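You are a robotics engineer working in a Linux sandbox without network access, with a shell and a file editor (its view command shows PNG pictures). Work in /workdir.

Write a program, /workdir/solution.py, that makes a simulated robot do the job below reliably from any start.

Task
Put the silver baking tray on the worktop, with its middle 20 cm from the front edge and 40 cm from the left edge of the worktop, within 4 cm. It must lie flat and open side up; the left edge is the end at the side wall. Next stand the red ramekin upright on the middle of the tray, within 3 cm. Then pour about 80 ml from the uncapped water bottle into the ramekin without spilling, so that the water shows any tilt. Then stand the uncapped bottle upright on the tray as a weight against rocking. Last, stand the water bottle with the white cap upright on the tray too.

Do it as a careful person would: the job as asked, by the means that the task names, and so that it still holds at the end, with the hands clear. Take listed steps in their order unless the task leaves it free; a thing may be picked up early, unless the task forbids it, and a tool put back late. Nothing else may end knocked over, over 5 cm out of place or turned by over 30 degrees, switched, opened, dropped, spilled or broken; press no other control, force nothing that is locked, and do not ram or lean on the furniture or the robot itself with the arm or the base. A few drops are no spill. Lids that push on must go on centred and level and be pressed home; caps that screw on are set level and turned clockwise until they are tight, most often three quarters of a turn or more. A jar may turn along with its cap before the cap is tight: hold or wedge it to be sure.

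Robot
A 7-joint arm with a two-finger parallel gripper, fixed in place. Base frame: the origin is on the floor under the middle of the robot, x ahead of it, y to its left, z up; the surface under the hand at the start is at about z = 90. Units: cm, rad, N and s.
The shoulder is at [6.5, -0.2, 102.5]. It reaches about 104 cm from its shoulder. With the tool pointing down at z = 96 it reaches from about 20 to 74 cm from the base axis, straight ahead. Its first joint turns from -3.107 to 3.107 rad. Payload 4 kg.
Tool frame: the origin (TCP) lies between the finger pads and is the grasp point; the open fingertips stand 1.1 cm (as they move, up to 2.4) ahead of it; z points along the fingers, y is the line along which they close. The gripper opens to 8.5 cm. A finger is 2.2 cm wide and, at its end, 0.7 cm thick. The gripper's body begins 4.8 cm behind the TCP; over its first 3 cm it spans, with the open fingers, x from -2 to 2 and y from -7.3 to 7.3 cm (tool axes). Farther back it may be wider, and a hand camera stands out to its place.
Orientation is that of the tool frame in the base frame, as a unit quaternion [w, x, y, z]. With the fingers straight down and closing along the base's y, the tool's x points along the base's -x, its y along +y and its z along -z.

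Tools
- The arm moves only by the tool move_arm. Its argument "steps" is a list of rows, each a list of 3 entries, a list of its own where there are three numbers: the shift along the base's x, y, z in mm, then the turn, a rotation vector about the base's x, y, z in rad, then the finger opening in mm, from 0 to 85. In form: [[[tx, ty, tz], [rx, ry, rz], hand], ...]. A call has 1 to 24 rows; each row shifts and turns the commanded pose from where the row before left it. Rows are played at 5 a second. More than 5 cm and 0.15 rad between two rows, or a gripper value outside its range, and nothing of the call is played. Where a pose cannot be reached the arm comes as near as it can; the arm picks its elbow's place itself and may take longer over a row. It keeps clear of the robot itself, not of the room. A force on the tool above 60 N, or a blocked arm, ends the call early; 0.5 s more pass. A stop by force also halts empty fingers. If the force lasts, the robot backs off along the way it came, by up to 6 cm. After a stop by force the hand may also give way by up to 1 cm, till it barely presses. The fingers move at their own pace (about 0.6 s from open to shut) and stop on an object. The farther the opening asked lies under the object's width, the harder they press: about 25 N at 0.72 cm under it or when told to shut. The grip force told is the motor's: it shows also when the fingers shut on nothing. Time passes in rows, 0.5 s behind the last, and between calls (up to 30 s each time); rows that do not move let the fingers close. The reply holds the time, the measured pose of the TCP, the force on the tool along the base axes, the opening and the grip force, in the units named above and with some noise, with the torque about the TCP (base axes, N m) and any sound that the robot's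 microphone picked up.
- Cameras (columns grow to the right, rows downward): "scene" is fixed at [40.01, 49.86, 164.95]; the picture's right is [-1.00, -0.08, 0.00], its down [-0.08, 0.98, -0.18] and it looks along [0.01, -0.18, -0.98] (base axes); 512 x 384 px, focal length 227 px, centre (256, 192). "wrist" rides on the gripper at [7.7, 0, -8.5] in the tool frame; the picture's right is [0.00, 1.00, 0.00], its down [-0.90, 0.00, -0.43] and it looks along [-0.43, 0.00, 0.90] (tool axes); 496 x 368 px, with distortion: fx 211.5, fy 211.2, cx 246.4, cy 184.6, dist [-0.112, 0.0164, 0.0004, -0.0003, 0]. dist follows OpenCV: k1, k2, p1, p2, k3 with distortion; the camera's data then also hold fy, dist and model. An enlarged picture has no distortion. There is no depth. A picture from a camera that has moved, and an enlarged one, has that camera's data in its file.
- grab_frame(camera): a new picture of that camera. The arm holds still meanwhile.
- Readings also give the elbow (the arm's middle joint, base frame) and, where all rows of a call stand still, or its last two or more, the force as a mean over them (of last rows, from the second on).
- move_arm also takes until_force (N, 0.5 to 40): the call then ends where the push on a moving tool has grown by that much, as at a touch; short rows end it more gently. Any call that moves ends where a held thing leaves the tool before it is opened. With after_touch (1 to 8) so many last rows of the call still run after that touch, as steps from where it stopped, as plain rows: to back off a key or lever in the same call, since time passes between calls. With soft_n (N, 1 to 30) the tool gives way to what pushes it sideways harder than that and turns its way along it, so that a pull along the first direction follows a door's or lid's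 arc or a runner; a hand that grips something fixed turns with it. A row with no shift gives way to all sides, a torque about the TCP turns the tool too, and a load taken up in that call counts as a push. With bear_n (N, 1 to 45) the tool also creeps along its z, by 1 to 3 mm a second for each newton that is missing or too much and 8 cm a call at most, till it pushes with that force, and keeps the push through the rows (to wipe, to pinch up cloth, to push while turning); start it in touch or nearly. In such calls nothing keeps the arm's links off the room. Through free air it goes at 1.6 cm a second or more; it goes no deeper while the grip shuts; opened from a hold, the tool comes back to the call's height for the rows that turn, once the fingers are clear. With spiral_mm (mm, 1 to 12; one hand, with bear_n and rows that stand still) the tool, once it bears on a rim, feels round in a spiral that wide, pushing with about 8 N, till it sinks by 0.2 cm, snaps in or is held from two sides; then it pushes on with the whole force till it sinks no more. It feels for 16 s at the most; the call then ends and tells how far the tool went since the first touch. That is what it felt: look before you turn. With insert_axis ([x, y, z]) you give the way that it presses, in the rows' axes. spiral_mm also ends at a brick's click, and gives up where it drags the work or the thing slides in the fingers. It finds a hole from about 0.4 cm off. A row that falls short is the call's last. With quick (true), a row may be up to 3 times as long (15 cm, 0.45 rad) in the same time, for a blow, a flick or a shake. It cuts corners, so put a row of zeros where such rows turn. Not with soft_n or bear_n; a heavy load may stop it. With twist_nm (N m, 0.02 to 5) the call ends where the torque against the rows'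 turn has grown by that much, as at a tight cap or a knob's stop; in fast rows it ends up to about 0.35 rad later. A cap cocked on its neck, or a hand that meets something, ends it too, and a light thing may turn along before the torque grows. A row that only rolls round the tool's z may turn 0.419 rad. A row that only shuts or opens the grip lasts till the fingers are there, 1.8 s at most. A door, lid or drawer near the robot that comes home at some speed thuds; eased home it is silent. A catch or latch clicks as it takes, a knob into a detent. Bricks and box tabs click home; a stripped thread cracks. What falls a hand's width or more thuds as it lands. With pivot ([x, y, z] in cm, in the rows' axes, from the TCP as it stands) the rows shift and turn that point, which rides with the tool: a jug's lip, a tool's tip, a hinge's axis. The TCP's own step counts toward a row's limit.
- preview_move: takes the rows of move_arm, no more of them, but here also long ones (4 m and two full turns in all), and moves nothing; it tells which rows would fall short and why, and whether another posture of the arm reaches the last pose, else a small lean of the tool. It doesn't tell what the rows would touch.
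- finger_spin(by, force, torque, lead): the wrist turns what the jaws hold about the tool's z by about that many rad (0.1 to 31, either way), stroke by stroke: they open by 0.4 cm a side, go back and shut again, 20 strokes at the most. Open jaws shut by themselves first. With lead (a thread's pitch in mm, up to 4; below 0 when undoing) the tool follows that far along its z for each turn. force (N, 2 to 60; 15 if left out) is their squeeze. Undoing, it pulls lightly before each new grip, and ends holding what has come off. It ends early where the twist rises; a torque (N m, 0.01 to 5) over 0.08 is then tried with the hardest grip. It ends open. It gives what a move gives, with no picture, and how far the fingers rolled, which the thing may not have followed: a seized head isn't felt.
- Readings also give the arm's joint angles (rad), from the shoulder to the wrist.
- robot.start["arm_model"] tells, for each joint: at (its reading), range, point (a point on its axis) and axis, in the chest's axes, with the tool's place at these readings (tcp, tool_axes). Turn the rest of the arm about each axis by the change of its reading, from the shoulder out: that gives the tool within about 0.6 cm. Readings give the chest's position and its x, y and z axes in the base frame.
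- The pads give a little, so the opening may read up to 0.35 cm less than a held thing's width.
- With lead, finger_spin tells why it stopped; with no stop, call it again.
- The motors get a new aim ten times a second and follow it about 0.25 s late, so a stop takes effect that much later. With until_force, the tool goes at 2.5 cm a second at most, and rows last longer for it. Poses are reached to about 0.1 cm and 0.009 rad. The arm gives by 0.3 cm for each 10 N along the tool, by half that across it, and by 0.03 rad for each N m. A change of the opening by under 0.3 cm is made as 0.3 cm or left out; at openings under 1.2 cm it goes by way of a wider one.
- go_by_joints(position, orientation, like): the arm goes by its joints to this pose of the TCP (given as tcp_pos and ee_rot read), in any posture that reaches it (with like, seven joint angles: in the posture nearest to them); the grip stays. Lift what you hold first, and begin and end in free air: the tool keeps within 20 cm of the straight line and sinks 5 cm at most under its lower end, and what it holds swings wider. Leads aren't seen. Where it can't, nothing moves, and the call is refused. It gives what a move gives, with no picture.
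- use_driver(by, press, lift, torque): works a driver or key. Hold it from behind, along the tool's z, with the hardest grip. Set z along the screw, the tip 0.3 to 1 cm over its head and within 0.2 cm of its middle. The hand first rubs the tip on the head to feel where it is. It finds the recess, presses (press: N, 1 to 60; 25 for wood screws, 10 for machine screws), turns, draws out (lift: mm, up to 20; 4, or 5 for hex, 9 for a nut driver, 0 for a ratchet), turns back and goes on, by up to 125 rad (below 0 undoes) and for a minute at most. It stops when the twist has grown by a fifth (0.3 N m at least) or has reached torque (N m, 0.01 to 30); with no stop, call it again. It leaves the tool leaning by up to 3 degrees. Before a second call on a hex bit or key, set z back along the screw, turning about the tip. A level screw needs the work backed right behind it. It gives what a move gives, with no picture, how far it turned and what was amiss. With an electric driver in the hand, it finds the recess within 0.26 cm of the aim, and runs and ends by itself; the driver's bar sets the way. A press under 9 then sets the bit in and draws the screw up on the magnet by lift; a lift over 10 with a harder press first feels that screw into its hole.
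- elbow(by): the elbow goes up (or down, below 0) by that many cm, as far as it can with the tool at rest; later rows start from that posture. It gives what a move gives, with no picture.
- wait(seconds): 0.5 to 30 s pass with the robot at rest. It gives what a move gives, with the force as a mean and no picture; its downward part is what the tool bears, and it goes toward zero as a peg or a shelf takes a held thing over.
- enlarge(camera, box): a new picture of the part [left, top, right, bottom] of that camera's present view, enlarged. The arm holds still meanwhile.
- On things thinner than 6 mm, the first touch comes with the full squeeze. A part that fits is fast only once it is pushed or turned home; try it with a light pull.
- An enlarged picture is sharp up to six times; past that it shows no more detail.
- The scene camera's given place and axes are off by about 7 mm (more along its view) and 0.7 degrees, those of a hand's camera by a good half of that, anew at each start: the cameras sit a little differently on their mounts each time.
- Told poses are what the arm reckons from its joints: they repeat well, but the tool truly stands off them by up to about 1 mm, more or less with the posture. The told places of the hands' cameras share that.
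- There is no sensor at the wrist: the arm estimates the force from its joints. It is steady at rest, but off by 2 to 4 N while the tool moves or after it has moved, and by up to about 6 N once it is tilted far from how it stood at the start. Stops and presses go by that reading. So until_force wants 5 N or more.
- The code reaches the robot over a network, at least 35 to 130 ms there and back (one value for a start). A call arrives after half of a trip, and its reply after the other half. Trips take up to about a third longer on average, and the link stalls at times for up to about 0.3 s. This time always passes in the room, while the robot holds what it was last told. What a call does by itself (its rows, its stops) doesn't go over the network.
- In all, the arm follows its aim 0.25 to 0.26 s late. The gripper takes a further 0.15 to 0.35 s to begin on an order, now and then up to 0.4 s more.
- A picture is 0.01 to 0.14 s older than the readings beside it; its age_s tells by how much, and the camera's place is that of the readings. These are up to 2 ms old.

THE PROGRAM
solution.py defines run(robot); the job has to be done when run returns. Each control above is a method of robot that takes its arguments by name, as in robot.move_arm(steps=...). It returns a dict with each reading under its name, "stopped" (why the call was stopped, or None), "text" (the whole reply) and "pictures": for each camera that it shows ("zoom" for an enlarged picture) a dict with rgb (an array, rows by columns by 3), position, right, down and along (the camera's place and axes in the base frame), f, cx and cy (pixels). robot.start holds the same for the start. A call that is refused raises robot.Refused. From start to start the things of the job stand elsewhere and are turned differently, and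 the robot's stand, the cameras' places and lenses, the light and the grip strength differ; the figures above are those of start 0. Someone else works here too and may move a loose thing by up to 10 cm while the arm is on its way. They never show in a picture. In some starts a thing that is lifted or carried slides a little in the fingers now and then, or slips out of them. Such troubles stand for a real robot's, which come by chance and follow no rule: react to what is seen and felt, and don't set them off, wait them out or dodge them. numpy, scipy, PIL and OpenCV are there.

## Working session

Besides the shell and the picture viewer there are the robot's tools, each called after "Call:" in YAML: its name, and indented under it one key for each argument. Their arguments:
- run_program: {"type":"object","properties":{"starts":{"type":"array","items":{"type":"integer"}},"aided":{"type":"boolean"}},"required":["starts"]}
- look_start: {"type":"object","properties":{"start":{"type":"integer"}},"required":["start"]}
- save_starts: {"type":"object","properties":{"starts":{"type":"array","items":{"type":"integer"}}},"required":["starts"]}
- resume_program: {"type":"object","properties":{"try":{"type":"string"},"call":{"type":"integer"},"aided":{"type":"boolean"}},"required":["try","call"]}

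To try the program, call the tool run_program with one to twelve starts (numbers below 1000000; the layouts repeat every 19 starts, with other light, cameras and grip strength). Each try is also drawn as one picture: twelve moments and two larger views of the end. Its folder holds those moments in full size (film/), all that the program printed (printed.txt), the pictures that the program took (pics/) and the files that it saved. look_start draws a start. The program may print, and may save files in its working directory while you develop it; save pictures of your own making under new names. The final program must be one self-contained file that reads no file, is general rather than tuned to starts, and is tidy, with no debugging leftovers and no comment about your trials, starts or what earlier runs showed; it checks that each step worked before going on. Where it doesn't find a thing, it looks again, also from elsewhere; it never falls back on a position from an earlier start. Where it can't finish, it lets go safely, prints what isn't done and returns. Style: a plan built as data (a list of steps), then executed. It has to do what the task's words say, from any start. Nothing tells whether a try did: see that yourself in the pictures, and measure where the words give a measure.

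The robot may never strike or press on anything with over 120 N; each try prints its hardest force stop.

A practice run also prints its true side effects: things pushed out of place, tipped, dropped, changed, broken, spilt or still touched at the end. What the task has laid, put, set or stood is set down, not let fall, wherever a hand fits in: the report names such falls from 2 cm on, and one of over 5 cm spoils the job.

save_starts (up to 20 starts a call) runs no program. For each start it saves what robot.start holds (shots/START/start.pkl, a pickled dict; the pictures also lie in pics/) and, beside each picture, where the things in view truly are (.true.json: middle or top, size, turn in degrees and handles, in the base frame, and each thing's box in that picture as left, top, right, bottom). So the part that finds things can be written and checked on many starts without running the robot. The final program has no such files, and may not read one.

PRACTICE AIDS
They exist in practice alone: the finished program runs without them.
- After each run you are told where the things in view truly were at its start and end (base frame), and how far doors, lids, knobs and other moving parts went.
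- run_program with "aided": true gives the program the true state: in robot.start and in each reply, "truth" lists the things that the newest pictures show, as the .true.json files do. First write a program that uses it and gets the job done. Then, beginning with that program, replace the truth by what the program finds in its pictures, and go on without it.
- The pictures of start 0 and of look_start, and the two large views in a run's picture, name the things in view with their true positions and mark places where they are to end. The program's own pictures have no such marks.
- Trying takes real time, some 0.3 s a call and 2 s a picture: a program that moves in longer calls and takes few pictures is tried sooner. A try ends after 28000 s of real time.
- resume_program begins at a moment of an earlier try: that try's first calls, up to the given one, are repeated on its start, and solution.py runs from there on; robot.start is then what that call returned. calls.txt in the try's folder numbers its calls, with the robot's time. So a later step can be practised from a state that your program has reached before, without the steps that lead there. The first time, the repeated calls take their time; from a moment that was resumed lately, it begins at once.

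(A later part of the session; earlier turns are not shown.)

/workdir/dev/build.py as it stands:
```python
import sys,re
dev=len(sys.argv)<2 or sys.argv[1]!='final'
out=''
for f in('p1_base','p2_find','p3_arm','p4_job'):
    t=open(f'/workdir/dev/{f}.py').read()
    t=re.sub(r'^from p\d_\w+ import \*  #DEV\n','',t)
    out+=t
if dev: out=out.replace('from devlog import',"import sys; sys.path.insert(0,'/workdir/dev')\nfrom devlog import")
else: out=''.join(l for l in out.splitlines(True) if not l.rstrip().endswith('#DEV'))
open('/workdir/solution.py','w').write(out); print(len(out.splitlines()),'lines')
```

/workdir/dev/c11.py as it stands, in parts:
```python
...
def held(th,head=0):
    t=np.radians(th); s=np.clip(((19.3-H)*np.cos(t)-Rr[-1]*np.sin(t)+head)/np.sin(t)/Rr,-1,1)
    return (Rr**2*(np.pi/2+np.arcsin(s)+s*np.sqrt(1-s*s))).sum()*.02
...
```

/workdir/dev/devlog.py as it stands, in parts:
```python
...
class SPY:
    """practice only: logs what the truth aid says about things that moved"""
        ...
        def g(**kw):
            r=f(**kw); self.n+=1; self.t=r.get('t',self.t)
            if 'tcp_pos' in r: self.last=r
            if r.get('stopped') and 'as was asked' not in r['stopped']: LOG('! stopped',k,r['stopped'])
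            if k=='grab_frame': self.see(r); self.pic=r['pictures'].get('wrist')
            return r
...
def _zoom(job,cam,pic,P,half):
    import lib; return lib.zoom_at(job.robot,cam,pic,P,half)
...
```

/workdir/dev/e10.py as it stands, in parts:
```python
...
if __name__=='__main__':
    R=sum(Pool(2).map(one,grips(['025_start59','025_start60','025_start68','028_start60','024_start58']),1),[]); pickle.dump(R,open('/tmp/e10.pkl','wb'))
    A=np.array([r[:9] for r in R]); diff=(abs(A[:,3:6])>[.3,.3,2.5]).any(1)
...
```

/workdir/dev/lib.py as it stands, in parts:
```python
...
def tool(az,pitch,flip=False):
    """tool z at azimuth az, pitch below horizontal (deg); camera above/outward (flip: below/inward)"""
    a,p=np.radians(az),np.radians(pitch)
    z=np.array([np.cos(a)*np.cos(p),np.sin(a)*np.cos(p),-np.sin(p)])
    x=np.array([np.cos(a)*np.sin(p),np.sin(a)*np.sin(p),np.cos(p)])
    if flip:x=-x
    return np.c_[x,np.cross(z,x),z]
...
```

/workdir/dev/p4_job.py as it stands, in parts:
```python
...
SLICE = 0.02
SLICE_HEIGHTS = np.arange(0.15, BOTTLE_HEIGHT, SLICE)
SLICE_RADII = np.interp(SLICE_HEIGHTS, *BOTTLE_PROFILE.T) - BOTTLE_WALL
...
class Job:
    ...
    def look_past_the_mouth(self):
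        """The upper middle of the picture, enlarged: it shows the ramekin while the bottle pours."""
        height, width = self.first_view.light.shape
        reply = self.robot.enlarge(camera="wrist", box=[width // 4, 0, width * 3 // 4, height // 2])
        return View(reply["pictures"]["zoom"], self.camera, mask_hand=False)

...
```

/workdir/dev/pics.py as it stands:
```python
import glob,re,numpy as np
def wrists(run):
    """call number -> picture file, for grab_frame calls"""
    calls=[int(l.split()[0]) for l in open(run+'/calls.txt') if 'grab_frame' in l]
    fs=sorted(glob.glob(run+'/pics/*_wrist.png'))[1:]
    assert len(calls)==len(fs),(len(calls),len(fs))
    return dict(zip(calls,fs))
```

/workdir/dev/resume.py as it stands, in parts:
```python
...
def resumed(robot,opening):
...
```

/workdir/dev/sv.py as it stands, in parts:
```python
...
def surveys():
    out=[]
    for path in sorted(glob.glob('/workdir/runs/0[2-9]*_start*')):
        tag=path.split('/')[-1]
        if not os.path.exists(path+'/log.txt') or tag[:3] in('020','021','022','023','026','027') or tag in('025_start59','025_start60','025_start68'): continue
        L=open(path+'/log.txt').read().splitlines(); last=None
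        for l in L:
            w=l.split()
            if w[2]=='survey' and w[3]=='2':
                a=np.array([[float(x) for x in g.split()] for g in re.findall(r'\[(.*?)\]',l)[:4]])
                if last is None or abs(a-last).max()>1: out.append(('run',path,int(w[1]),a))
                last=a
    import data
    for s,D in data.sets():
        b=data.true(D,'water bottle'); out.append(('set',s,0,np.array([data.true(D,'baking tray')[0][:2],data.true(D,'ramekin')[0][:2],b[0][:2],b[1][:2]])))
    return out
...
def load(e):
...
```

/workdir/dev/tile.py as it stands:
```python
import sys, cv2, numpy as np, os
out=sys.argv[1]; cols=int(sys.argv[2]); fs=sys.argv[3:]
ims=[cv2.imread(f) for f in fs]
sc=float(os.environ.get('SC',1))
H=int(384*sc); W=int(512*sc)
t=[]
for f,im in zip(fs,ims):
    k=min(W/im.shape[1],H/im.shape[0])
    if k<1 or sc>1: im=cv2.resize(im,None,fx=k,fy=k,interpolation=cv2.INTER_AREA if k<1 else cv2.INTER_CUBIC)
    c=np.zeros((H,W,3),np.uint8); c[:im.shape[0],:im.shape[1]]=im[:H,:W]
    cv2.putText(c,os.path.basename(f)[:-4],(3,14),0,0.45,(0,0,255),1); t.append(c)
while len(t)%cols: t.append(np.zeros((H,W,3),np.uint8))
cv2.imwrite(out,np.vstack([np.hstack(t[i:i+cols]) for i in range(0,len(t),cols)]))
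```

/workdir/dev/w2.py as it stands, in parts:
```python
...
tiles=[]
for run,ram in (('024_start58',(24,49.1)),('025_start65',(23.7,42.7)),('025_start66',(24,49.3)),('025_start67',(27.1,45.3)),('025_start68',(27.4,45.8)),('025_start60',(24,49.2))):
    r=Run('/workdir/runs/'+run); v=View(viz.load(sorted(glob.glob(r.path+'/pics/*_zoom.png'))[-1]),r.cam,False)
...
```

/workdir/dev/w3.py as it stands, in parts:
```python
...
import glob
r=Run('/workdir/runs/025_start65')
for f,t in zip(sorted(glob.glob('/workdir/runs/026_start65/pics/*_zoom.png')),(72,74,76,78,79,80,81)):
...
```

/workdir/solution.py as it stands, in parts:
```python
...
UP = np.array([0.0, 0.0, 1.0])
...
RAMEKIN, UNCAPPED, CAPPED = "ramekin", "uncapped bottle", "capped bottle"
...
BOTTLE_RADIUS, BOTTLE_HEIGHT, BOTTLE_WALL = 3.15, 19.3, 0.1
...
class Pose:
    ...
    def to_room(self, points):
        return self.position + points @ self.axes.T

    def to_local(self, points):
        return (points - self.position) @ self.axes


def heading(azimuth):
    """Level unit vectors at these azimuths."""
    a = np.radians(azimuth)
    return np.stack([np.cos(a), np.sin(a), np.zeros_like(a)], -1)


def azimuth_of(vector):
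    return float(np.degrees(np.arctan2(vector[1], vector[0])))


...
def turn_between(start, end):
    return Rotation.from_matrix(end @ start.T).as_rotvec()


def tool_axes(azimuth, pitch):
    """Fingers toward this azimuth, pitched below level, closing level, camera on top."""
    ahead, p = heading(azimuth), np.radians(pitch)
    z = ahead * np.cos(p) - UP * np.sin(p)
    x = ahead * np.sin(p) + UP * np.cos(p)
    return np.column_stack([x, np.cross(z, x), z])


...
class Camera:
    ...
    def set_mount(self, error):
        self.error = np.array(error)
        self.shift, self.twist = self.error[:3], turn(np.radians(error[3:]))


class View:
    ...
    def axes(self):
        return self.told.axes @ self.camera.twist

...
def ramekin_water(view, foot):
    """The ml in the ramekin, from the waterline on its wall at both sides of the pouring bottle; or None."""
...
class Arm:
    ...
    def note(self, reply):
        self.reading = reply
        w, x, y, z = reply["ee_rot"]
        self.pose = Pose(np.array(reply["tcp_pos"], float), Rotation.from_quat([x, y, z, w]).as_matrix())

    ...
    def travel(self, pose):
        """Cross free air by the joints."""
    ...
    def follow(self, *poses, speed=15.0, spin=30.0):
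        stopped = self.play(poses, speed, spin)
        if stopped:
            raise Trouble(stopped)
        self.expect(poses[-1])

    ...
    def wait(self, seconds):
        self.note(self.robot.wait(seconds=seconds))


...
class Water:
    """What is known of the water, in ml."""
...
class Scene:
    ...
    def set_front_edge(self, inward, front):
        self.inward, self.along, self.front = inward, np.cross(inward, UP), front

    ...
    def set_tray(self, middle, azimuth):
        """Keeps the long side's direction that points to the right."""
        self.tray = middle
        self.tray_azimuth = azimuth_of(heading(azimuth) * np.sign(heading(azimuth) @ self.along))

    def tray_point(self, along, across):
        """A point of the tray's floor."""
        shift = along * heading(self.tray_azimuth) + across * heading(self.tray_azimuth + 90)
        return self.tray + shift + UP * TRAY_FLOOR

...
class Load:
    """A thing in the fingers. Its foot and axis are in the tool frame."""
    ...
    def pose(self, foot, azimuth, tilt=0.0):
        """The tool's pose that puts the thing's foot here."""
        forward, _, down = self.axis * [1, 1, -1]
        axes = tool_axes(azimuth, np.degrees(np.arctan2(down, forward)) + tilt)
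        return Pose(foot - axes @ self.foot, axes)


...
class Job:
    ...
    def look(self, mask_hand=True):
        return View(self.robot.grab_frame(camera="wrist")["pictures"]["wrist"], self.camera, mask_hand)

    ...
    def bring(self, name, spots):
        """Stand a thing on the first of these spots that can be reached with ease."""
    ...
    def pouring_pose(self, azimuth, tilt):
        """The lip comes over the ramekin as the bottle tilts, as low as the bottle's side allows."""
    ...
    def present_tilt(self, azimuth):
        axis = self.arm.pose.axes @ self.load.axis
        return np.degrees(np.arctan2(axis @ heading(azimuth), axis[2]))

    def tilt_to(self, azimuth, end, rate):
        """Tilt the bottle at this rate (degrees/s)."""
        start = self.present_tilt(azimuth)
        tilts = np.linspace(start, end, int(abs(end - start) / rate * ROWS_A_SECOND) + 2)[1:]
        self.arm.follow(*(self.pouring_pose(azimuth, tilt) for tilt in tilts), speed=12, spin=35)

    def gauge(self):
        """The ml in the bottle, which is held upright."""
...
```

View /tmp/a.png

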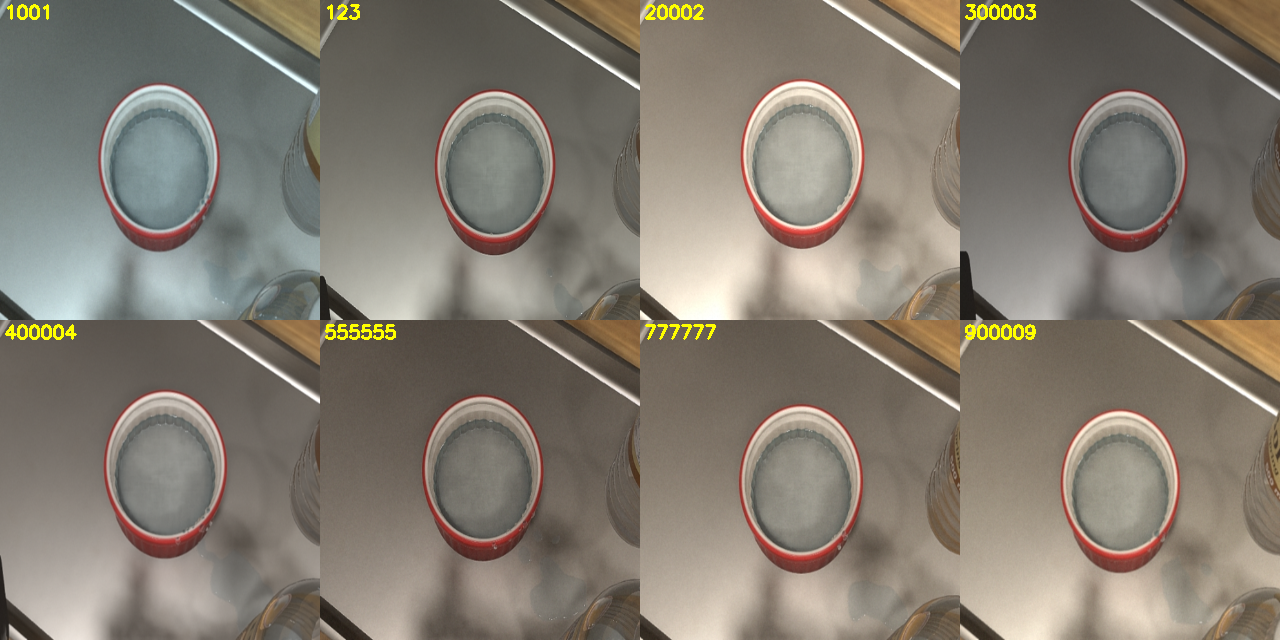

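```bash
cd /workdir; python3 - <<'E'
import glob,cv2,numpy as np
ims=[]
for r in ('400004','555555'):
    f=sorted(glob.glob('/workdir/runs/034_start%s/pics/*zoom*.png'%r))[-1]; im=cv2.imread(f); print(im.shape); h,w=im.shape[:2]
    im=im[h//3:,w//3:]; im=cv2.resize(im,(640,640),interpolation=cv2.INTER_CUBIC); im=np.clip((im.astype(float)-50)*1.8,0,255).astype(np.uint8); ims.append(im)
cv2.imwrite('/tmp/a.png',np.hstack(ims))
E
grep -n "tilt" runs/034_start555555/log.txt | grep -v true | cut -c1-100; cat dev/show.py
```

```text
(369, 496, 3)
(369, 496, 3)
52:  148  82   tilt 66.4 model -21 water None [0.8  0.88 0.02]
55:  149  85   tilt 67.5 model -18 water None [0.8  0.82 0.02]
58:  150  88   tilt 68.5 model -14 water None [0.8  1.   0.02]
61:  152  91   tilt 69.7 model -10 water None [0.8  0.88 0.02]
64:  153  94   tilt 70.4 model -6 water None [0.8  0.86 0.01]
67:  154  97   tilt 71.5 model -1 water None [0.8  0.8  0.01]
70:  156 100   tilt 72.4 model 4 water None [0.8  0.94 0.04]
73:  157 103   tilt 73.6 model 11 water None [0.79 1.02 0.06]
76:  158 106   tilt 74.7 model 19 water None [0.79 1.14 0.07]
79:  160 109   tilt 76.0 model 30 water 15 [0.79 1.12 0.09]
82:  161 112   tilt 76.9 model 38 water 30 [0.8  1.46 0.09]
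85:  162 115   tilt 77.5 model 45 water 39 [0.79 1.64 0.12]
88:  163 118   tilt 78.0 model 51 water 45 [0.79 1.78 0.14]
91:  164 121   tilt 78.8 model 62 water 47 [0.79 1.82 0.16]
94:  165 124   tilt 79.3 model 69 water 57 [0.79 2.04 0.17]
97:  167 127   tilt 79.4 model 71 water 64 [0.8  2.18 0.18]
100:  168 130   tilt 79.7 model 75 water 69 [0.79 2.3  0.19]
103:  169 133   tilt 79.7 model 75 water 75 [0.79 2.42 0.18]
106:  170 136   tilt 80.5 model 87 water 74 [0.79 2.4  0.2 ]
109:  171 139   tilt 80.3 model 84 water 82 [0.8  2.58 0.17]
113:  181 144 poured: tilt 80.5 gives 87, waterline 82, bottle 83
import sys,subprocess,os
sys.path.insert(0,'/workdir/dev')
from pics import wrists
# show.py cols scale run:call,call,... run:call...
fs=[]
for a in sys.argv[3:]:
    r,c=a.split(':'); W=wrists('/workdir/runs/'+r); fs+=[W[int(x)] for x in c.split(',')]
subprocess.run(['python3','/workdir/dev/tile.py','/tmp/a.png',sys.argv[1],*fs],env=dict(os.environ,SC=sys.argv[2]))
```

View /tmp/a.png

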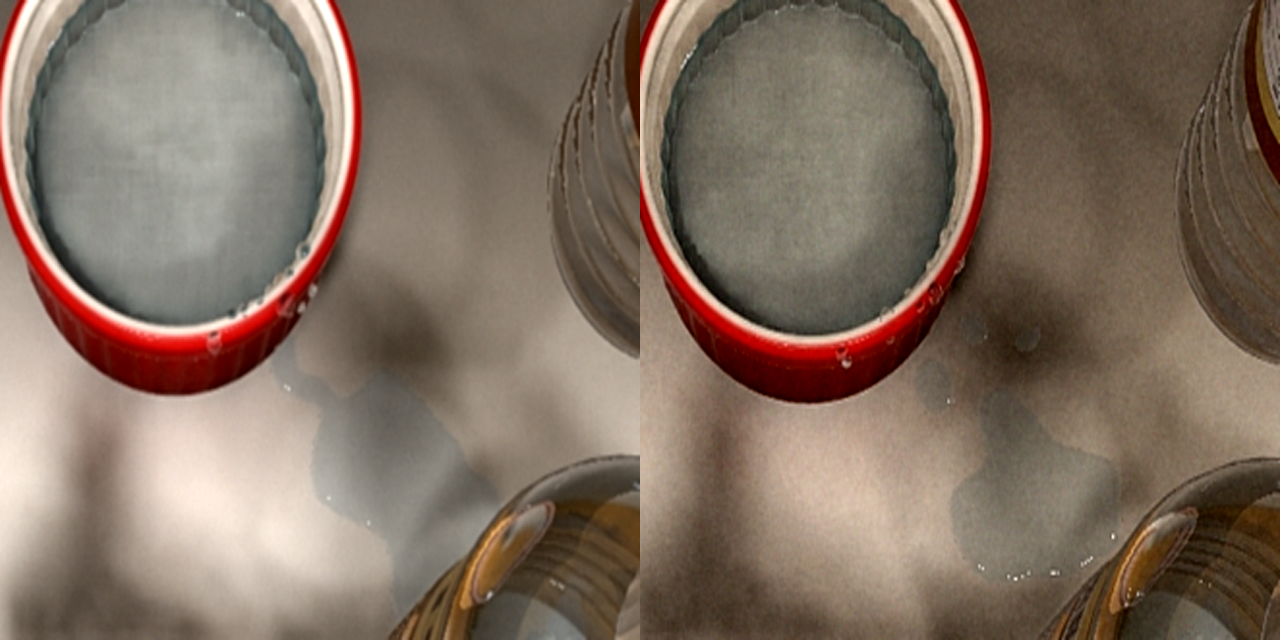

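```bash
cd /workdir; python3 - <<'E'
import glob,cv2,numpy as np
ims=[]
for r in ('024_start58','025_start65','025_start66','025_start68','028_start60','029_start59','030_start61','030_start69'):
    z=sorted(glob.glob('/workdir/runs/%s/pics/*zoom*.png'%r))
    if not z: print(r,'none'); ims.append(np.zeros((320,320,3),np.uint8)); continue
    im=cv2.imread(z[-1]); h,w=im.shape[:2]
    im=im[h//4:,w//4:]; im=cv2.resize(im,(320,320),interpolation=cv2.INTER_CUBIC); im=np.clip((im.astype(float)-50)*1.6,0,255).astype(np.uint8); cv2.putText(im,r,(4,18),0,.6,(0,255,255),2); ims.append(im)
cv2.imwrite('/tmp/a.png',np.vstack([np.hstack(ims[:4]),np.hstack(ims[4:])]))
E
cat dev/resume.py; grep -n "tilt\|level" runs/025_start65/log.txt | grep -v true | cut -c1-100; sed -n 70,84p runs/034_start555555/calls.txt | cut -c1-150; grep -n "def zoom_at" -A14 dev/lib.py
```

```text
import sys; sys.path.insert(0,'/workdir/dev')
from p4_job import *
import pickle
def resumed(robot,opening):
    st=dict(robot.start)
    D=pickle.load(open('/workdir/runs/015_start44/data.pkl','rb'))['start']
    st.setdefault('arm_model',D['arm_model']); st['pictures']=D['pictures']
    class R:
        start=st; Refused=robot.Refused
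        def __getattr__(s,k): return getattr(robot,k)
    job=Job(R()); job.arm.opening=float(opening); return job
36:  136  65   level 14.38 385 ml 188/9
56:  171  87   level 11.84 316 ml 213/55
66:  196  98   level 11.32 302 ml 212/59
70 136.3 s move_arm
71 136.4 s grab_frame
72 138.0 s move_arm
73 138.1 s grab_frame
74 139.8 s move_arm
75 139.9 s grab_frame
76 141.6 s move_arm
77 141.7 s grab_frame
78 144.8 s move_arm
79 144.8 s grab_frame
80 147.8 s move_arm
81 147.9 s grab_frame
82 148.1 s enlarge
83 149.1 s move_arm
84 149.2 s grab_frame
66:def zoom_at(robot,cam,pic,P,half):
67-    d=np.array(P,float)-pic['position']; z=d@pic['along']; x=d@pic['right']/z; y=d@pic['down']/z
68-    if 'dist' in pic:
69-        r2=x*x+y*y; k=1+pic['dist'][0]*r2+pic['dist'][1]*r2*r2; x*=k;y*=k
70-    u=pic['cx']+pic['f']*x; v=pic['cy']+pic['f']*y; h=half*pic['f']/z
71-    H,W=pic['rgb'].shape[:2]
72-    return robot.enlarge(camera=cam,box=[int(max(0,u-h*4/3)),int(max(0,v-h)),int(min(W,u+h*4/3)),int(min(H,v+h))])
73-def posture(kin,p,R):
74-    p=np.array(p,float); w=p-31*R[:,2]-[6.5,0,102.5]; az=np.arctan2(w[1],w[0]); D=min(np.linalg.norm(w),72)
75-    q4=np.arccos(np.clip((D*D-42**2-31.4**2)/(2*42*31.4),-1,1)); q2=np.arctan2(np.hypot(w[0],w[1]),w[2])-np.arctan2(31.4*np.sin(q4),42+31.4*np.cos(q4))
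76-    seeds=[np.array([az,q2,0,q4,a,1.3,b]) for a in(-1.6,-.8,0,.8,1.6) for b in np.arange(-2.5,2.6,1)]
77-    q=min(seeds,key=lambda q:-np.trace(kin.fk(q)[1].T@R))
78-    W=np.diag([1,1,.02,1,1,1,1])
79-    for k in range(60):
80-        pp,RR,P,A=kin.fk(q); e=np.r_[p-pp,20*logR(R@RR.T)]
```

View /tmp/a.png

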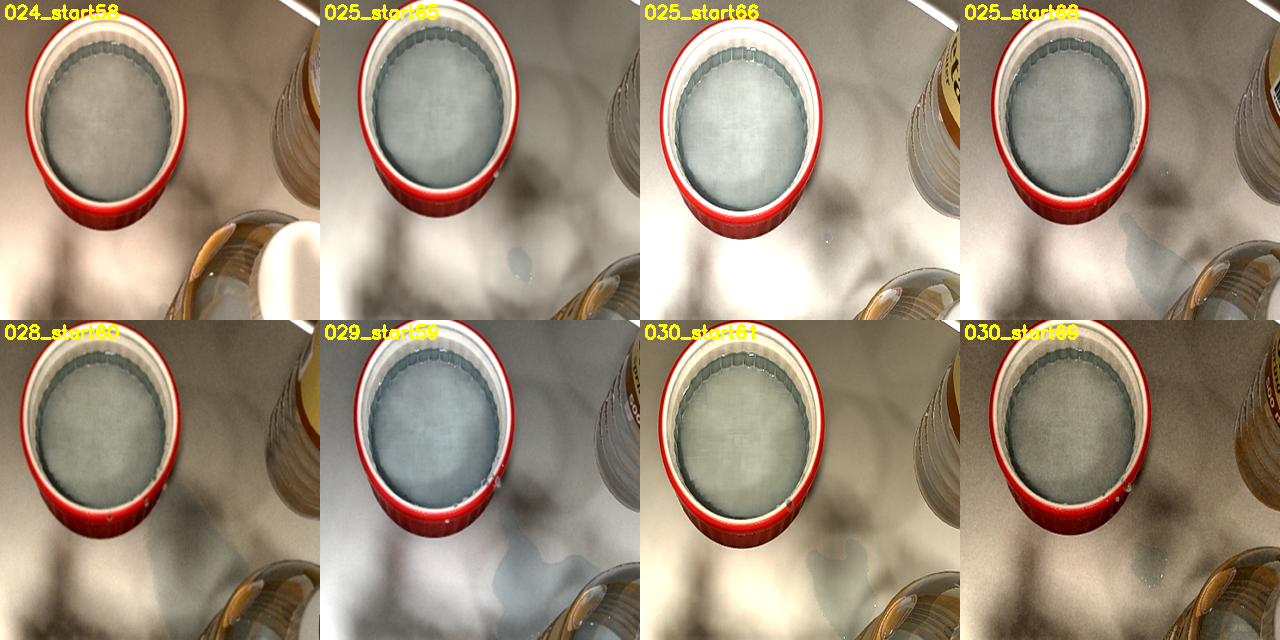

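```bash
cd /workdir; python3 - <<'E'
import glob,cv2,numpy as np
z=sorted(glob.glob('/workdir/runs/034_start555555/pics/*zoom*.png'))[:-1]; print(len(z))
ims=[]
for k in (3,5,6,7,8,10,14,19):
    im=cv2.imread(z[k]); im=cv2.resize(im,(400,297),interpolation=cv2.INTER_AREA); cv2.putText(im,str(k),(4,18),0,.6,(0,255,255),2); ims.append(im)
cv2.imwrite('/tmp/a.png',np.vstack([np.hstack(ims[:4]),np.hstack(ims[4:])]))
E
ls runs/034_start555555/pics | head -5;  ls runs/034_start555555/film; sed -n 1,2p runs/034_start555555/log.txt; sed -n 40,52p runs/034_start555555/log.txt | cut -c1-120; cat runs/026*/solution.py | head -40
```

```text
20
000_scene.json
000_scene.png
000_wrist.json
000_wrist.png
004_wrist.json
00_0s.png
01_24s.png
02_44s.png
03_62s.png
04_82s.png
05_101s.png
06_118s.png
07_142s.png
08_165s.png
09_196s.png
10_235s.png
11_272s.png
   19   7 worktop [-14.68  67.17  90.  ] 45.00305291906357 (226, np.float64(0.0674102090215527), array([-0.09,  0.24, -0.19, -0.24, -0.06, -0.17]))
   32  11 survey 2 tray [50.08 49.94] -44.8 [38.88 23.78] [46.73 16.14] [61.85 21.08] [0.77 0.62] 0.37
  136  71       true-est [-0.02  0.02  0.03] tilt 0 est 0.4 grip h 9.0
  138  73   hold 0.74 [-0.01 -0.01 -0.19]
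  138  73       true-est [0.   0.04 0.05] tilt 0 est 0.5 grip h 9.0
  140  75   hold 0.81 [ 0. -0. -0.]
  140  75       true-est [-0.09 -0.06  0.01] tilt 0 est 0.4 grip h 9.0
  142  77   hold 0.79 [-0. -0.  0.]
  142  77       true-est [-0.06  0.   -0.02] tilt 0 est 0.0 grip h 9.0
  145  79   hold 0.80 [-0. -0.  0.]
  145  79       true-est [-0.11 -0.07  0.  ] tilt 45 est 44.8 grip h 9.0
  145  79   ramekin [ 0.   -0.18  0.  ] 0.86
  148  81   hold 0.74 [-0.01 -0.01 -0.01]
  148  81       true-est [-0.03 -0.    0.06] tilt 66 est 66.5 grip h 9.0
  148  82   tilt 66.4 model -21 water None [0.8  0.88 0.02]
import sys; sys.path.insert(0,'/workdir/dev')
from resume import *
def run(robot):
    job=resumed(robot,55.3); arm=job.arm
    az=azimuth_of(np.cross(UP,arm.pose.axes[:,1])); job.scene.feet['ramekin']=np.array([23.7,42.9,90.4])
    job.load=Load('uncapped',-9*tool_axes(0.,15)[2]+0.3*tool_axes(0.,15)[0],15.,[])
    print(az,arm.reading['finger_gap'],arm.reading['grasp_force'])
    t=66
    for nxt in (72,74,76,78,79,80,81):
        job.tilt(az,t,nxt,2.5); t=nxt
        arm.wait(3); robot.grab_frame(camera='wrist'); robot.enlarge(camera='wrist',box=[122,0,370,184])
    job.tilt(az,t,54,15); job.tilt(az,54,45,15); arm.wait(1); robot.grab_frame(camera='wrist'); job.tilt(az,45,0,20); arm.wait(2)
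    robot.grab_frame(camera='wrist')
```

View /tmp/a.png

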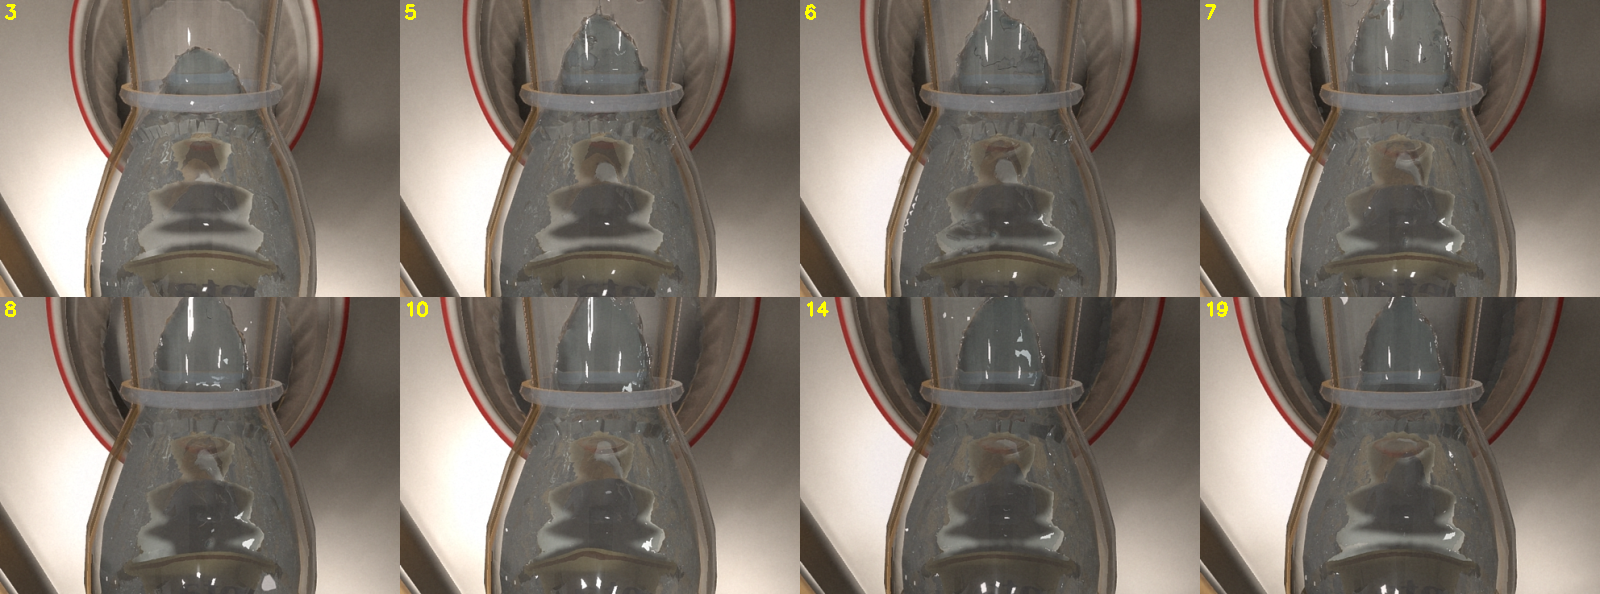

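```bash
cd /workdir
cat > dev/x_base.py <<'E'
import sys; sys.path.insert(0,'/workdir/dev')
from resume import *
import devlog,re
def setup(robot,run,call):
    H=[]; f=open('/workdir/runs/%s/held.pkl'%run,'rb')
    try:
        while 1: H.append(pickle.load(f))
    except EOFError: pass
    h=[x for x in H if x['n']<=call][-1]; L=[l for l in open('/workdir/runs/%s/log.txt'%run) if int(l.split()[1])<=call]
    nums=lambda l:[np.array([float(x) for x in g.split()]) for g in re.findall(r'\[([-\d. ]*?)\]',l)]
    robot=devlog.SPY(robot)
    job=resumed(robot,float([l for l in L if ' grip ' in l and 'chose' not in l and 'true' not in l][-1].split()[3])); sc=job.scene
    job.camera.set_mount(h['cam'][0]); job.camera.cast=h['cam'][1]
    c=nums(L[0])[0]; sc.set_front_edge(heading(45.),c@heading(45.)); sc.left=c@sc.along
    s=nums([l for l in L if 'survey 2' in l][-1]); sc.set_tray(np.r_[s[0],90],-45.)
    sc.feet={RAMEKIN:np.r_[s[1],90.4],UNCAPPED:np.r_[s[2],90],CAPPED:np.r_[s[3],90]}
    sc.feet[RAMEKIN]+=nums([l for l in L if '   ramekin [' in l][-1])[0]
    v=job.look(False); lens,tool=v.told,job.arm.pose; job.tool_from_lens=Pose(lens.to_local(tool.position),lens.axes.T@tool.axes); job.first_view=v
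    az=azimuth_of(np.cross(job.arm.pose.axes[:,1],UP)); first=[x for x in H if x['first'] and x['n']<=call][-1]
    job.load=Load(UNCAPPED,(first['foot'],UP@first['tool'][1]),h['seen'],[],h['slip'])
    job.water=Water(float([l for l in L if ' level ' in l][0].split()[4]))
    job.load.way=[(job.pouring_pose(az,0).to_room(job.load.foot),az)]
    return job,az
def finish(job,az):
    left=job.gauge(); print('bottle lost %.0f'%(job.water.full-left))
    job.bring(UNCAPPED,[job.scene.tray_point(11.5,6)])
    r=job.scene.feet[RAMEKIN]; job.arm.travel(Pose(r-16*heading(az)+UP*28,tool_axes(az,48)))
    p=job.robot.grab_frame(camera='wrist')['pictures']['wrist']; devlog._zoom(job,'wrist',p,r-4*heading(az)+UP*1,9)
E
cat > dev/x_pour.py <<'E'
import sys; sys.path.insert(0,'/workdir/dev')
from x_base import *
RATE,END,HOLD,BACK=2.5,82.0,0,25
def run(robot):
    job,az=setup(robot,'034_start555555',79); arm=job.arm
    tilts=np.r_[np.arange(47,68,2.),np.arange(68,END,RATE/5),[END]*int(HOLD*5+1),np.arange(END,55,-BACK/5)[1:]]
    poses=[job.pouring_pose(az,t) for t in tilts]
    arm.follow(*poses[:11],speed=99,spin=35)
    way=[arm.pose]+poses[11:]
    for i in range(0,len(way)-1,24):
        w=[arm.pose]+way[i+1:i+25]
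        arm.note(job.robot.move_arm(steps=[[(10*(b.position-a.position)).tolist(),turn_between(a.axes,b.axes).tolist(),arm.opening] for a,b in zip(w,w[1:])])); print(arm.reading['t'],job.present_tilt(az))
    arm.wait(1); job.tilt_to(az,0,20)
    finish(job,az)
E
sed -i 's/np.arange(68,END,RATE\/5)/np.arange(68,71,1.),np.arange(71,END,RATE\/5)/; s/poses\[:11\]/poses[:13]/; s/poses\[11:\]/poses[13:]/; s/^RATE.*/RATE,END,HOLD,BACK=3.0,82.0,0,25/' dev/x_pour.py
cp dev/x_pour.py solution.py
```

```text
(no output)
```

Call:
resume_program:
  try: "034_start555555"
  call: 79

```text
start 555555: the program crashed; ended at 153 s after 3 calls; force stops 0; side effects: water tipped; water is still touched; picture: runs/035_start555555/film.png
truly, at the start (base frame, cm): baking tray middle [50.2, 50.2, 90.9], turned -45.0 degrees; worktop end top [31.8, 57.3, 90.0], turned -45.0 degrees; ramekin middle [38.9, 23.8, 92.3], turned 14.0 degrees; baking sheet top [50.2, 50.2, 90.4], turned -45.0 degrees; water bottle middle [46.8, 16.0, 99.6], turned 126.0 degrees; water bottle middle [61.8, 21.1, 99.6], turned -45.0 degrees; bottle cap middle [61.8, 21.1, 108.9], turned -45.0 degrees
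truly, at the end (base frame, cm): baking tray middle [27.5, 53.3, 90.9], turned -45.0 degrees; worktop end top [31.8, 57.3, 90.0], turned -45.0 degrees; ramekin middle [28.4, 61.3, 92.7], turned -34.0 degrees; baking sheet top [27.5, 53.3, 90.4], turned -45.0 degrees; water bottle middle [24.7, 59.5, 100.7], turned 19.0 degrees; water bottle middle [61.8, 21.1, 99.6], turned -45.0 degrees; dial middle [-0.7, 67.2, 94.8], turned to 0.0 degrees (shut 0.0, open 355.0); kitchen timer middle [-0.7, 67.2, 91.7], turned -30.0 degrees; spray bottle middle [14.8, 88.4, 103.5], turned -115.0 degrees
truly, parts that move: dial turns from 0 (shut) to 355 (open) degrees: 0 at the start, 0 to 0 on the way, 0 at the end; left tin cupboard door turns from 0 (shut) to 85 (open) degrees: 0 at the start, 0 to 0 on the way, 0 at the end; right tin cupboard door turns from 0 (shut) to 85 (open) degrees: 0 at the start, 0 to 0 on the way, 0 at the end; top tool unit drawer slides from 0 (shut) to 475 (open) mm: 0 at the start, 0 to 0 on the way, 0 at the end
Traceback (most recent call last):
  File "solution.py", line 8, in run
    arm.follow(*poses[:13],speed=99,spin=35)
    ~~~~~~~~~~^^^^^^^^^^^^^^^^^^^^^^^^^^^^^^
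  File "/workdir/dev/p3_arm.py", line 121, in follow
    self.expect(poses[-1])
    ~~~~~~~~~~~^^^^^^^^^^^
  File "/workdir/dev/p3_arm.py", line 94, in expect
    raise Trouble("the arm fell short of its aim")
p1_base.Trouble: the arm fell short of its aim
```

```bash
cd /workdir; sed -i 's/np.cross(job.arm.pose.axes\[:,1\],UP)/np.cross(UP,job.arm.pose.axes[:,1])/' dev/x_base.py; sed -i 's/    return job,az/    assert length(job.pouring_pose(az,45).position-job.arm.pose.position)<1\n    return job,az/' dev/x_base.py; cp dev/x_pour.py solution.py
```

```text
(no output)
```

Call:
resume_program:
  try: "034_start555555"
  call: 79

```text
start 555555: the program ran to its end; ended at 180 s after 19 calls; force stops 0; side effects: none; picture: runs/036_start555555/film.png
truly, at the start (base frame, cm): baking tray middle [50.2, 50.2, 90.9], turned -45.0 degrees; worktop end top [31.8, 57.3, 90.0], turned -45.0 degrees; ramekin middle [38.9, 23.8, 92.3], turned 14.0 degrees; baking sheet top [50.2, 50.2, 90.4], turned -45.0 degrees; water bottle middle [46.8, 16.0, 99.6], turned 126.0 degrees; water bottle middle [61.8, 21.1, 99.6], turned -45.0 degrees; bottle cap middle [61.8, 21.1, 108.9], turned -45.0 degrees
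truly, at the end (base frame, cm): baking tray middle [27.5, 53.3, 90.9], turned -45.0 degrees; worktop end top [31.8, 57.3, 90.0], turned -45.0 degrees; ramekin middle [27.5, 53.1, 92.7], turned 13.0 degrees; baking sheet top [27.5, 53.3, 90.4], turned -45.0 degrees; water bottle middle [40.0, 49.1, 100.0], turned 152.0 degrees; water bottle middle [61.8, 21.1, 99.6], turned -45.0 degrees; bottle cap middle [61.8, 21.1, 108.9], turned -45.0 degrees
truly, parts that move: dial turns from 0 (shut) to 355 (open) degrees: 0 at the start, 0 to 0 on the way, 0 at the end; microwave timer dial turns from 0 (shut) to 300 (open) degrees: 0 at the start, 0 to 0 on the way, 0 at the end; microwave power dial turns from 0 (shut) to 180 (open) degrees: 180 at the start, 180 to 180 on the way, 180 at the end
153.8 66.98041560676776
155.5 57.26894982184494
bottle lost 63
```

```bash
cd /workdir; cat > dev/lastz.py <<'E'
import glob,cv2,numpy as np,sys
ims=[]
for r in sys.argv[2:]:
  for d in sorted(glob.glob('/workdir/runs/%s*'%r)):
    z=sorted(glob.glob(d+'/pics/*zoom*.png')); im=cv2.imread(z[-1]); h,w=im.shape[:2]
    im=cv2.resize(im[:,w//8:-w//8],(400,400),interpolation=cv2.INTER_CUBIC).astype(float); im=np.clip((im-np.percentile(im,8))*200/np.ptp(np.percentile(im,[8,95]))+20,0,255).astype(np.uint8); cv2.putText(im,d.split('/')[-1],(4,18),0,.6,(0,255,255),2); ims.append(im)
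c=int(sys.argv[1])
while len(ims)%c: ims.append(ims[0]*0)
cv2.imwrite('/tmp/a.png',np.vstack([np.hstack(ims[i:i+c]) for i in range(0,len(ims),c)]))
E
python3 dev/lastz.py 1 036; cat runs/036*/calls.txt | sed -n 79,90p
```

```text
79 144.8 s grab_frame
80 145.0 s grab_frame
81 148.2 s move_arm
82 153.8 s move_arm
83 155.5 s move_arm
84 157.1 s wait
85 161.5 s move_arm
86 163.6 s wait
87 163.7 s grab_frame
88 165.3 s move_arm
89 165.4 s grab_frame
90 166.9 s move_arm
```

View /tmp/a.png

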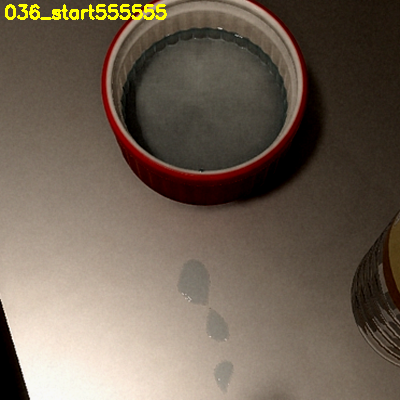

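```bash
cd /workdir/dev; cat > weir.py <<'E'
import sys; sys.path.insert(0,'/workdir/dev')
import p4_job; from p4_job import *
from scipy.interpolate import RegularGridInterpolator as RG
def kept(tilt,head):
    t=np.radians(tilt); s=((BOTTLE_HEIGHT-SLICE_HEIGHTS)*np.cos(t)+head)/np.sin(t)-SLICE_RADII[-1]; f=np.clip(s/SLICE_RADII,-1,1)
    return float((SLICE_RADII**2*(np.arccos(-f)+f*np.sqrt(1-f**2))).sum()*SLICE)
TT=np.arange(40,95,.5); HH=np.arange(-8,3,.05); K=np.array([[kept(t,h) for h in HH] for t in TT])
def head(tilt,V):
    i=min(int((max(tilt,40)-40)/.5),len(TT)-2); a=(max(tilt,40)-TT[i])/.5
    return np.interp(V,K[i]*(1-a)+K[i+1]*a,HH)
def sim(ts,tilts,V0,k=32,p=2,h0=0,lag=.15):
    V=V0; out=[]; x=tilts[0]
    for t in np.arange(ts[0],ts[-1]+1.5,.02):
        x+=(np.interp(t-.1,ts,tilts)-x)*.02/lag; Q=k*max(head(x,V)-h0,0)**p; V-=Q*.02; out.append((t,x,V0-V,Q))
    return np.array(out)
def tilt_for_flow(V,Q,k=32,p=2):
    h=(Q/k)**(1/p); return optimize.brentq(lambda t:kept(t,h)-V,45,94)
if __name__=='__main__':
    tl=np.r_[69,70,np.arange(71,82,.6),82,77,72,67,67,67,67,62,57]; S=sim(np.arange(len(tl))*.2,tl,400); print(S[::10].round(1))
E
python3 weir.py
cat > x_pour2.py <<'E'
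import sys; sys.path.insert(0,'/workdir/dev')
from x_base import *
from weir import tilt_for_flow
def rows(job,poses):
    arm=job.arm
    for i in range(0,len(poses),24):
        w=[arm.pose]+poses[i:i+24]
        arm.note(job.robot.move_arm(steps=[[(10*(b.position-a.position)).tolist(),turn_between(a.axes,b.axes).tolist(),arm.opening] for a,b in zip(w,w[1:])]))
def run(robot):
    job,az=setup(robot,'034_start555555',79); arm=job.arm; V=400.; t0=45; a0=az
    for da,Q,T in((-36,2,3),(-12,4,3),(12,8,3),(36,16,3)):
        arm.follow(*[job.pouring_pose(a0+(az+da-a0)*f,t0) for f in np.linspace(0,1,8)],speed=8,spin=15); a0=az+da
        job.tilt_to(a0,tilt_for_flow(V,.01)-3,15); arm.wait(1)
        tl=[tilt_for_flow(V,.01)-1]+[tilt_for_flow(V-Q*t,Q) for t in np.arange(0,T,.2)]; tl+=[tl[-1]-6,tl[-1]-12]; V-=Q*T; t0=tl[-1]
        rows(job,[job.pouring_pose(a0,t) for t in tl]); arm.wait(3)
        print(Q,400-V,ramekin_water(job.look_past_the_mouth(),job.scene.feet[RAMEKIN]))
    arm.follow(*[job.pouring_pose(a0+(az-a0)*f,t0) for f in np.linspace(0,1,8)],speed=8,spin=15)
    job.tilt_to(az,0,20)
    finish(job,az)
E
cp x_pour2.py ../solution.py
```

```text
[[ 0.  69.   0.   0. ]
 [ 0.2 69.2  0.   0. ]
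 [ 0.4 69.9  0.   0.3]
 [ 0.6 70.8  0.2  1.1]
 [ 0.8 71.5  0.5  2.1]
 [ 1.  72.1  1.   3.2]
 [ 1.2 72.7  1.8  4.3]
 [ 1.4 73.3  2.8  5.6]
 [ 1.6 73.9  4.1  6.9]
 [ 1.8 74.5  5.6  8.2]
 [ 2.  75.1  7.4  9.6]
 [ 2.2 75.7  9.5 11. ]
 [ 2.4 76.3 11.8 12.4]
 [ 2.6 76.9 14.5 13.9]
 [ 2.8 77.5 17.4 15.4]
 [ 3.  78.1 20.7 17. ]
 [ 3.2 78.7 24.2 18.7]
 [ 3.4 79.3 28.2 20.5]
 [ 3.6 79.9 32.5 22.5]
 [ 3.8 80.5 37.2 24.5]
 [ 4.  81.1 42.4 26.7]
 [ 4.2 81.6 47.9 28.3]
 [ 4.4 81.1 53.1 19.5]
 [ 4.6 77.3 54.6  0.7]
 [ 4.8 72.7 54.6  0. ]
 [ 5.  68.6 54.6  0. ]
 [ 5.2 67.4 54.6  0. ]
 [ 5.4 67.1 54.6  0. ]
 [ 5.6 66.2 54.6  0. ]
 [ 5.8 62.4 54.6  0. ]
 [ 6.  58.5 54.6  0. ]
 [ 6.2 57.4 54.6  0. ]
 [ 6.4 57.1 54.6  0. ]
 [ 6.6 57.  54.6  0. ]
 [ 6.8 57.  54.6  0. ]
 [ 7.  57.  54.6  0. ]
 [ 7.2 57.  54.6  0. ]]
```

Call:
resume_program:
  try: "034_start555555"
  call: 79

```text
start 555555: the program ran to its end; ended at 229 s after 40 calls; force stops 0; side effects: none; picture: runs/037_start555555/film.png
truly, at the start (base frame, cm): baking tray middle [50.2, 50.2, 90.9], turned -45.0 degrees; worktop end top [31.8, 57.3, 90.0], turned -45.0 degrees; ramekin middle [38.9, 23.8, 92.3], turned 14.0 degrees; baking sheet top [50.2, 50.2, 90.4], turned -45.0 degrees; water bottle middle [46.8, 16.0, 99.6], turned 126.0 degrees; water bottle middle [61.8, 21.1, 99.6], turned -45.0 degrees; bottle cap middle [61.8, 21.1, 108.9], turned -45.0 degrees
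truly, at the end (base frame, cm): baking tray middle [27.5, 53.3, 90.9], turned -45.0 degrees; worktop end top [31.8, 57.3, 90.0], turned -45.0 degrees; ramekin middle [27.5, 53.1, 92.7], turned 13.0 degrees; baking sheet top [27.5, 53.3, 90.4], turned -45.0 degrees; water bottle middle [39.8, 49.1, 100.0], turned 154.0 degrees; water bottle middle [61.8, 21.1, 99.6], turned -45.0 degrees; bottle cap middle [61.8, 21.1, 108.9], turned -45.0 degrees
truly, parts that move: dial turns from 0 (shut) to 355 (open) degrees: 0 at the start, 0 to 0 on the way, 0 at the end; microwave timer dial turns from 0 (shut) to 300 (open) degrees: 0 at the start, 0 to 0 on the way, 0 at the end; microwave power dial turns from 0 (shut) to 180 (open) degrees: 180 at the start, 180 to 180 on the way, 180 at the end
2 6.0 None
4 18.0 None
8 42.0 None
16 90.0 94.01076529153644
bottle lost 91
```

```bash
cd /workdir; python3 dev/lastz.py 1 037; python3 -c "
import cv2,glob,numpy as np
a=cv2.imread('/tmp/a.png'); b=cv2.imread(sorted(glob.glob('/workdir/runs/037*/pics/*wrist.png'))[-1]); b=cv2.resize(b[40:300,110:390],(600,600),interpolation=cv2.INTER_CUBIC); cv2.imwrite('/tmp/a.png',np.hstack([cv2.resize(a,(600,600)),b]))"
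```

```text
(no output)
```

View /tmp/a.png

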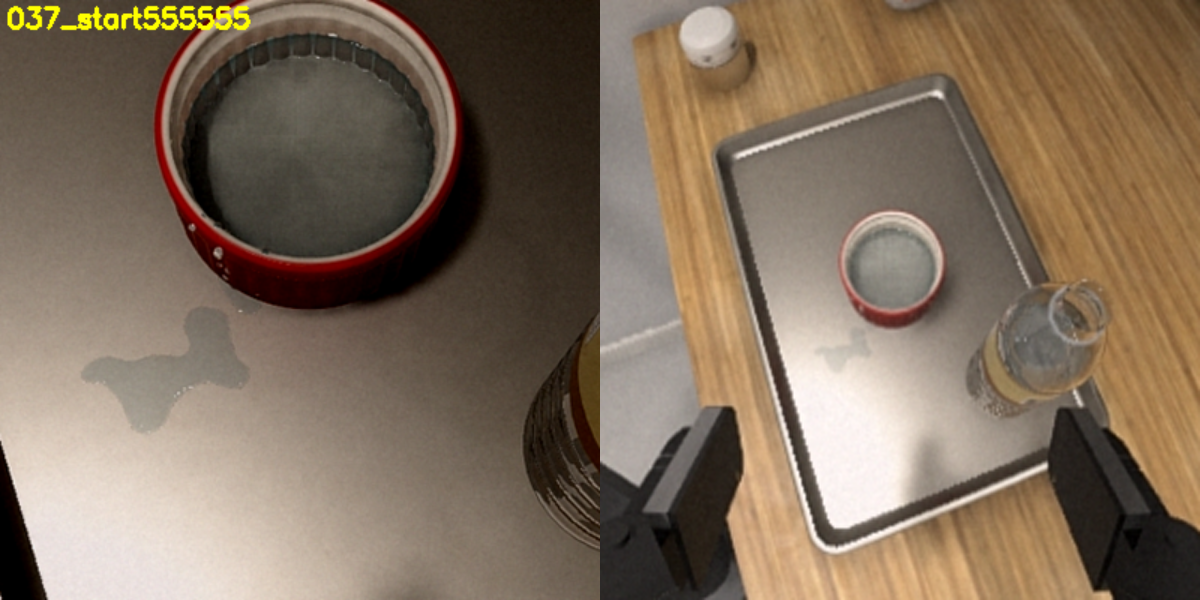

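```bash
cd /workdir; python3 dev/build.py; grep -h " level " runs/02[89]*/log.txt runs/030*/log.txt | awk '{printf "%s %s %s | ",$4,$5,$7}'; python3 dev/show.py 2 1.3 034_start400004:71,144 034_start555555:69,144
```

```text
1512 lines
14.58 399 277/20 | 11.24 308 211/109 | 14.60 400 286/33 | 11.52 315 227/67 | 14.60 400 260/7 | 11.72 321 208/62 | 14.58 399 319/19 | 11.44 313 250/82 | 14.54 398 201/12 | 11.50 315 136/59 | 14.60 400 201/25 | 11.82 324 162/46 | 14.60 400 292/3 | 11.92 327 255/119 | 14.62 400 301/9 | 11.72 321 198/69 | 14.60 400 284/43 | 11.62 318 158/65 | 
```

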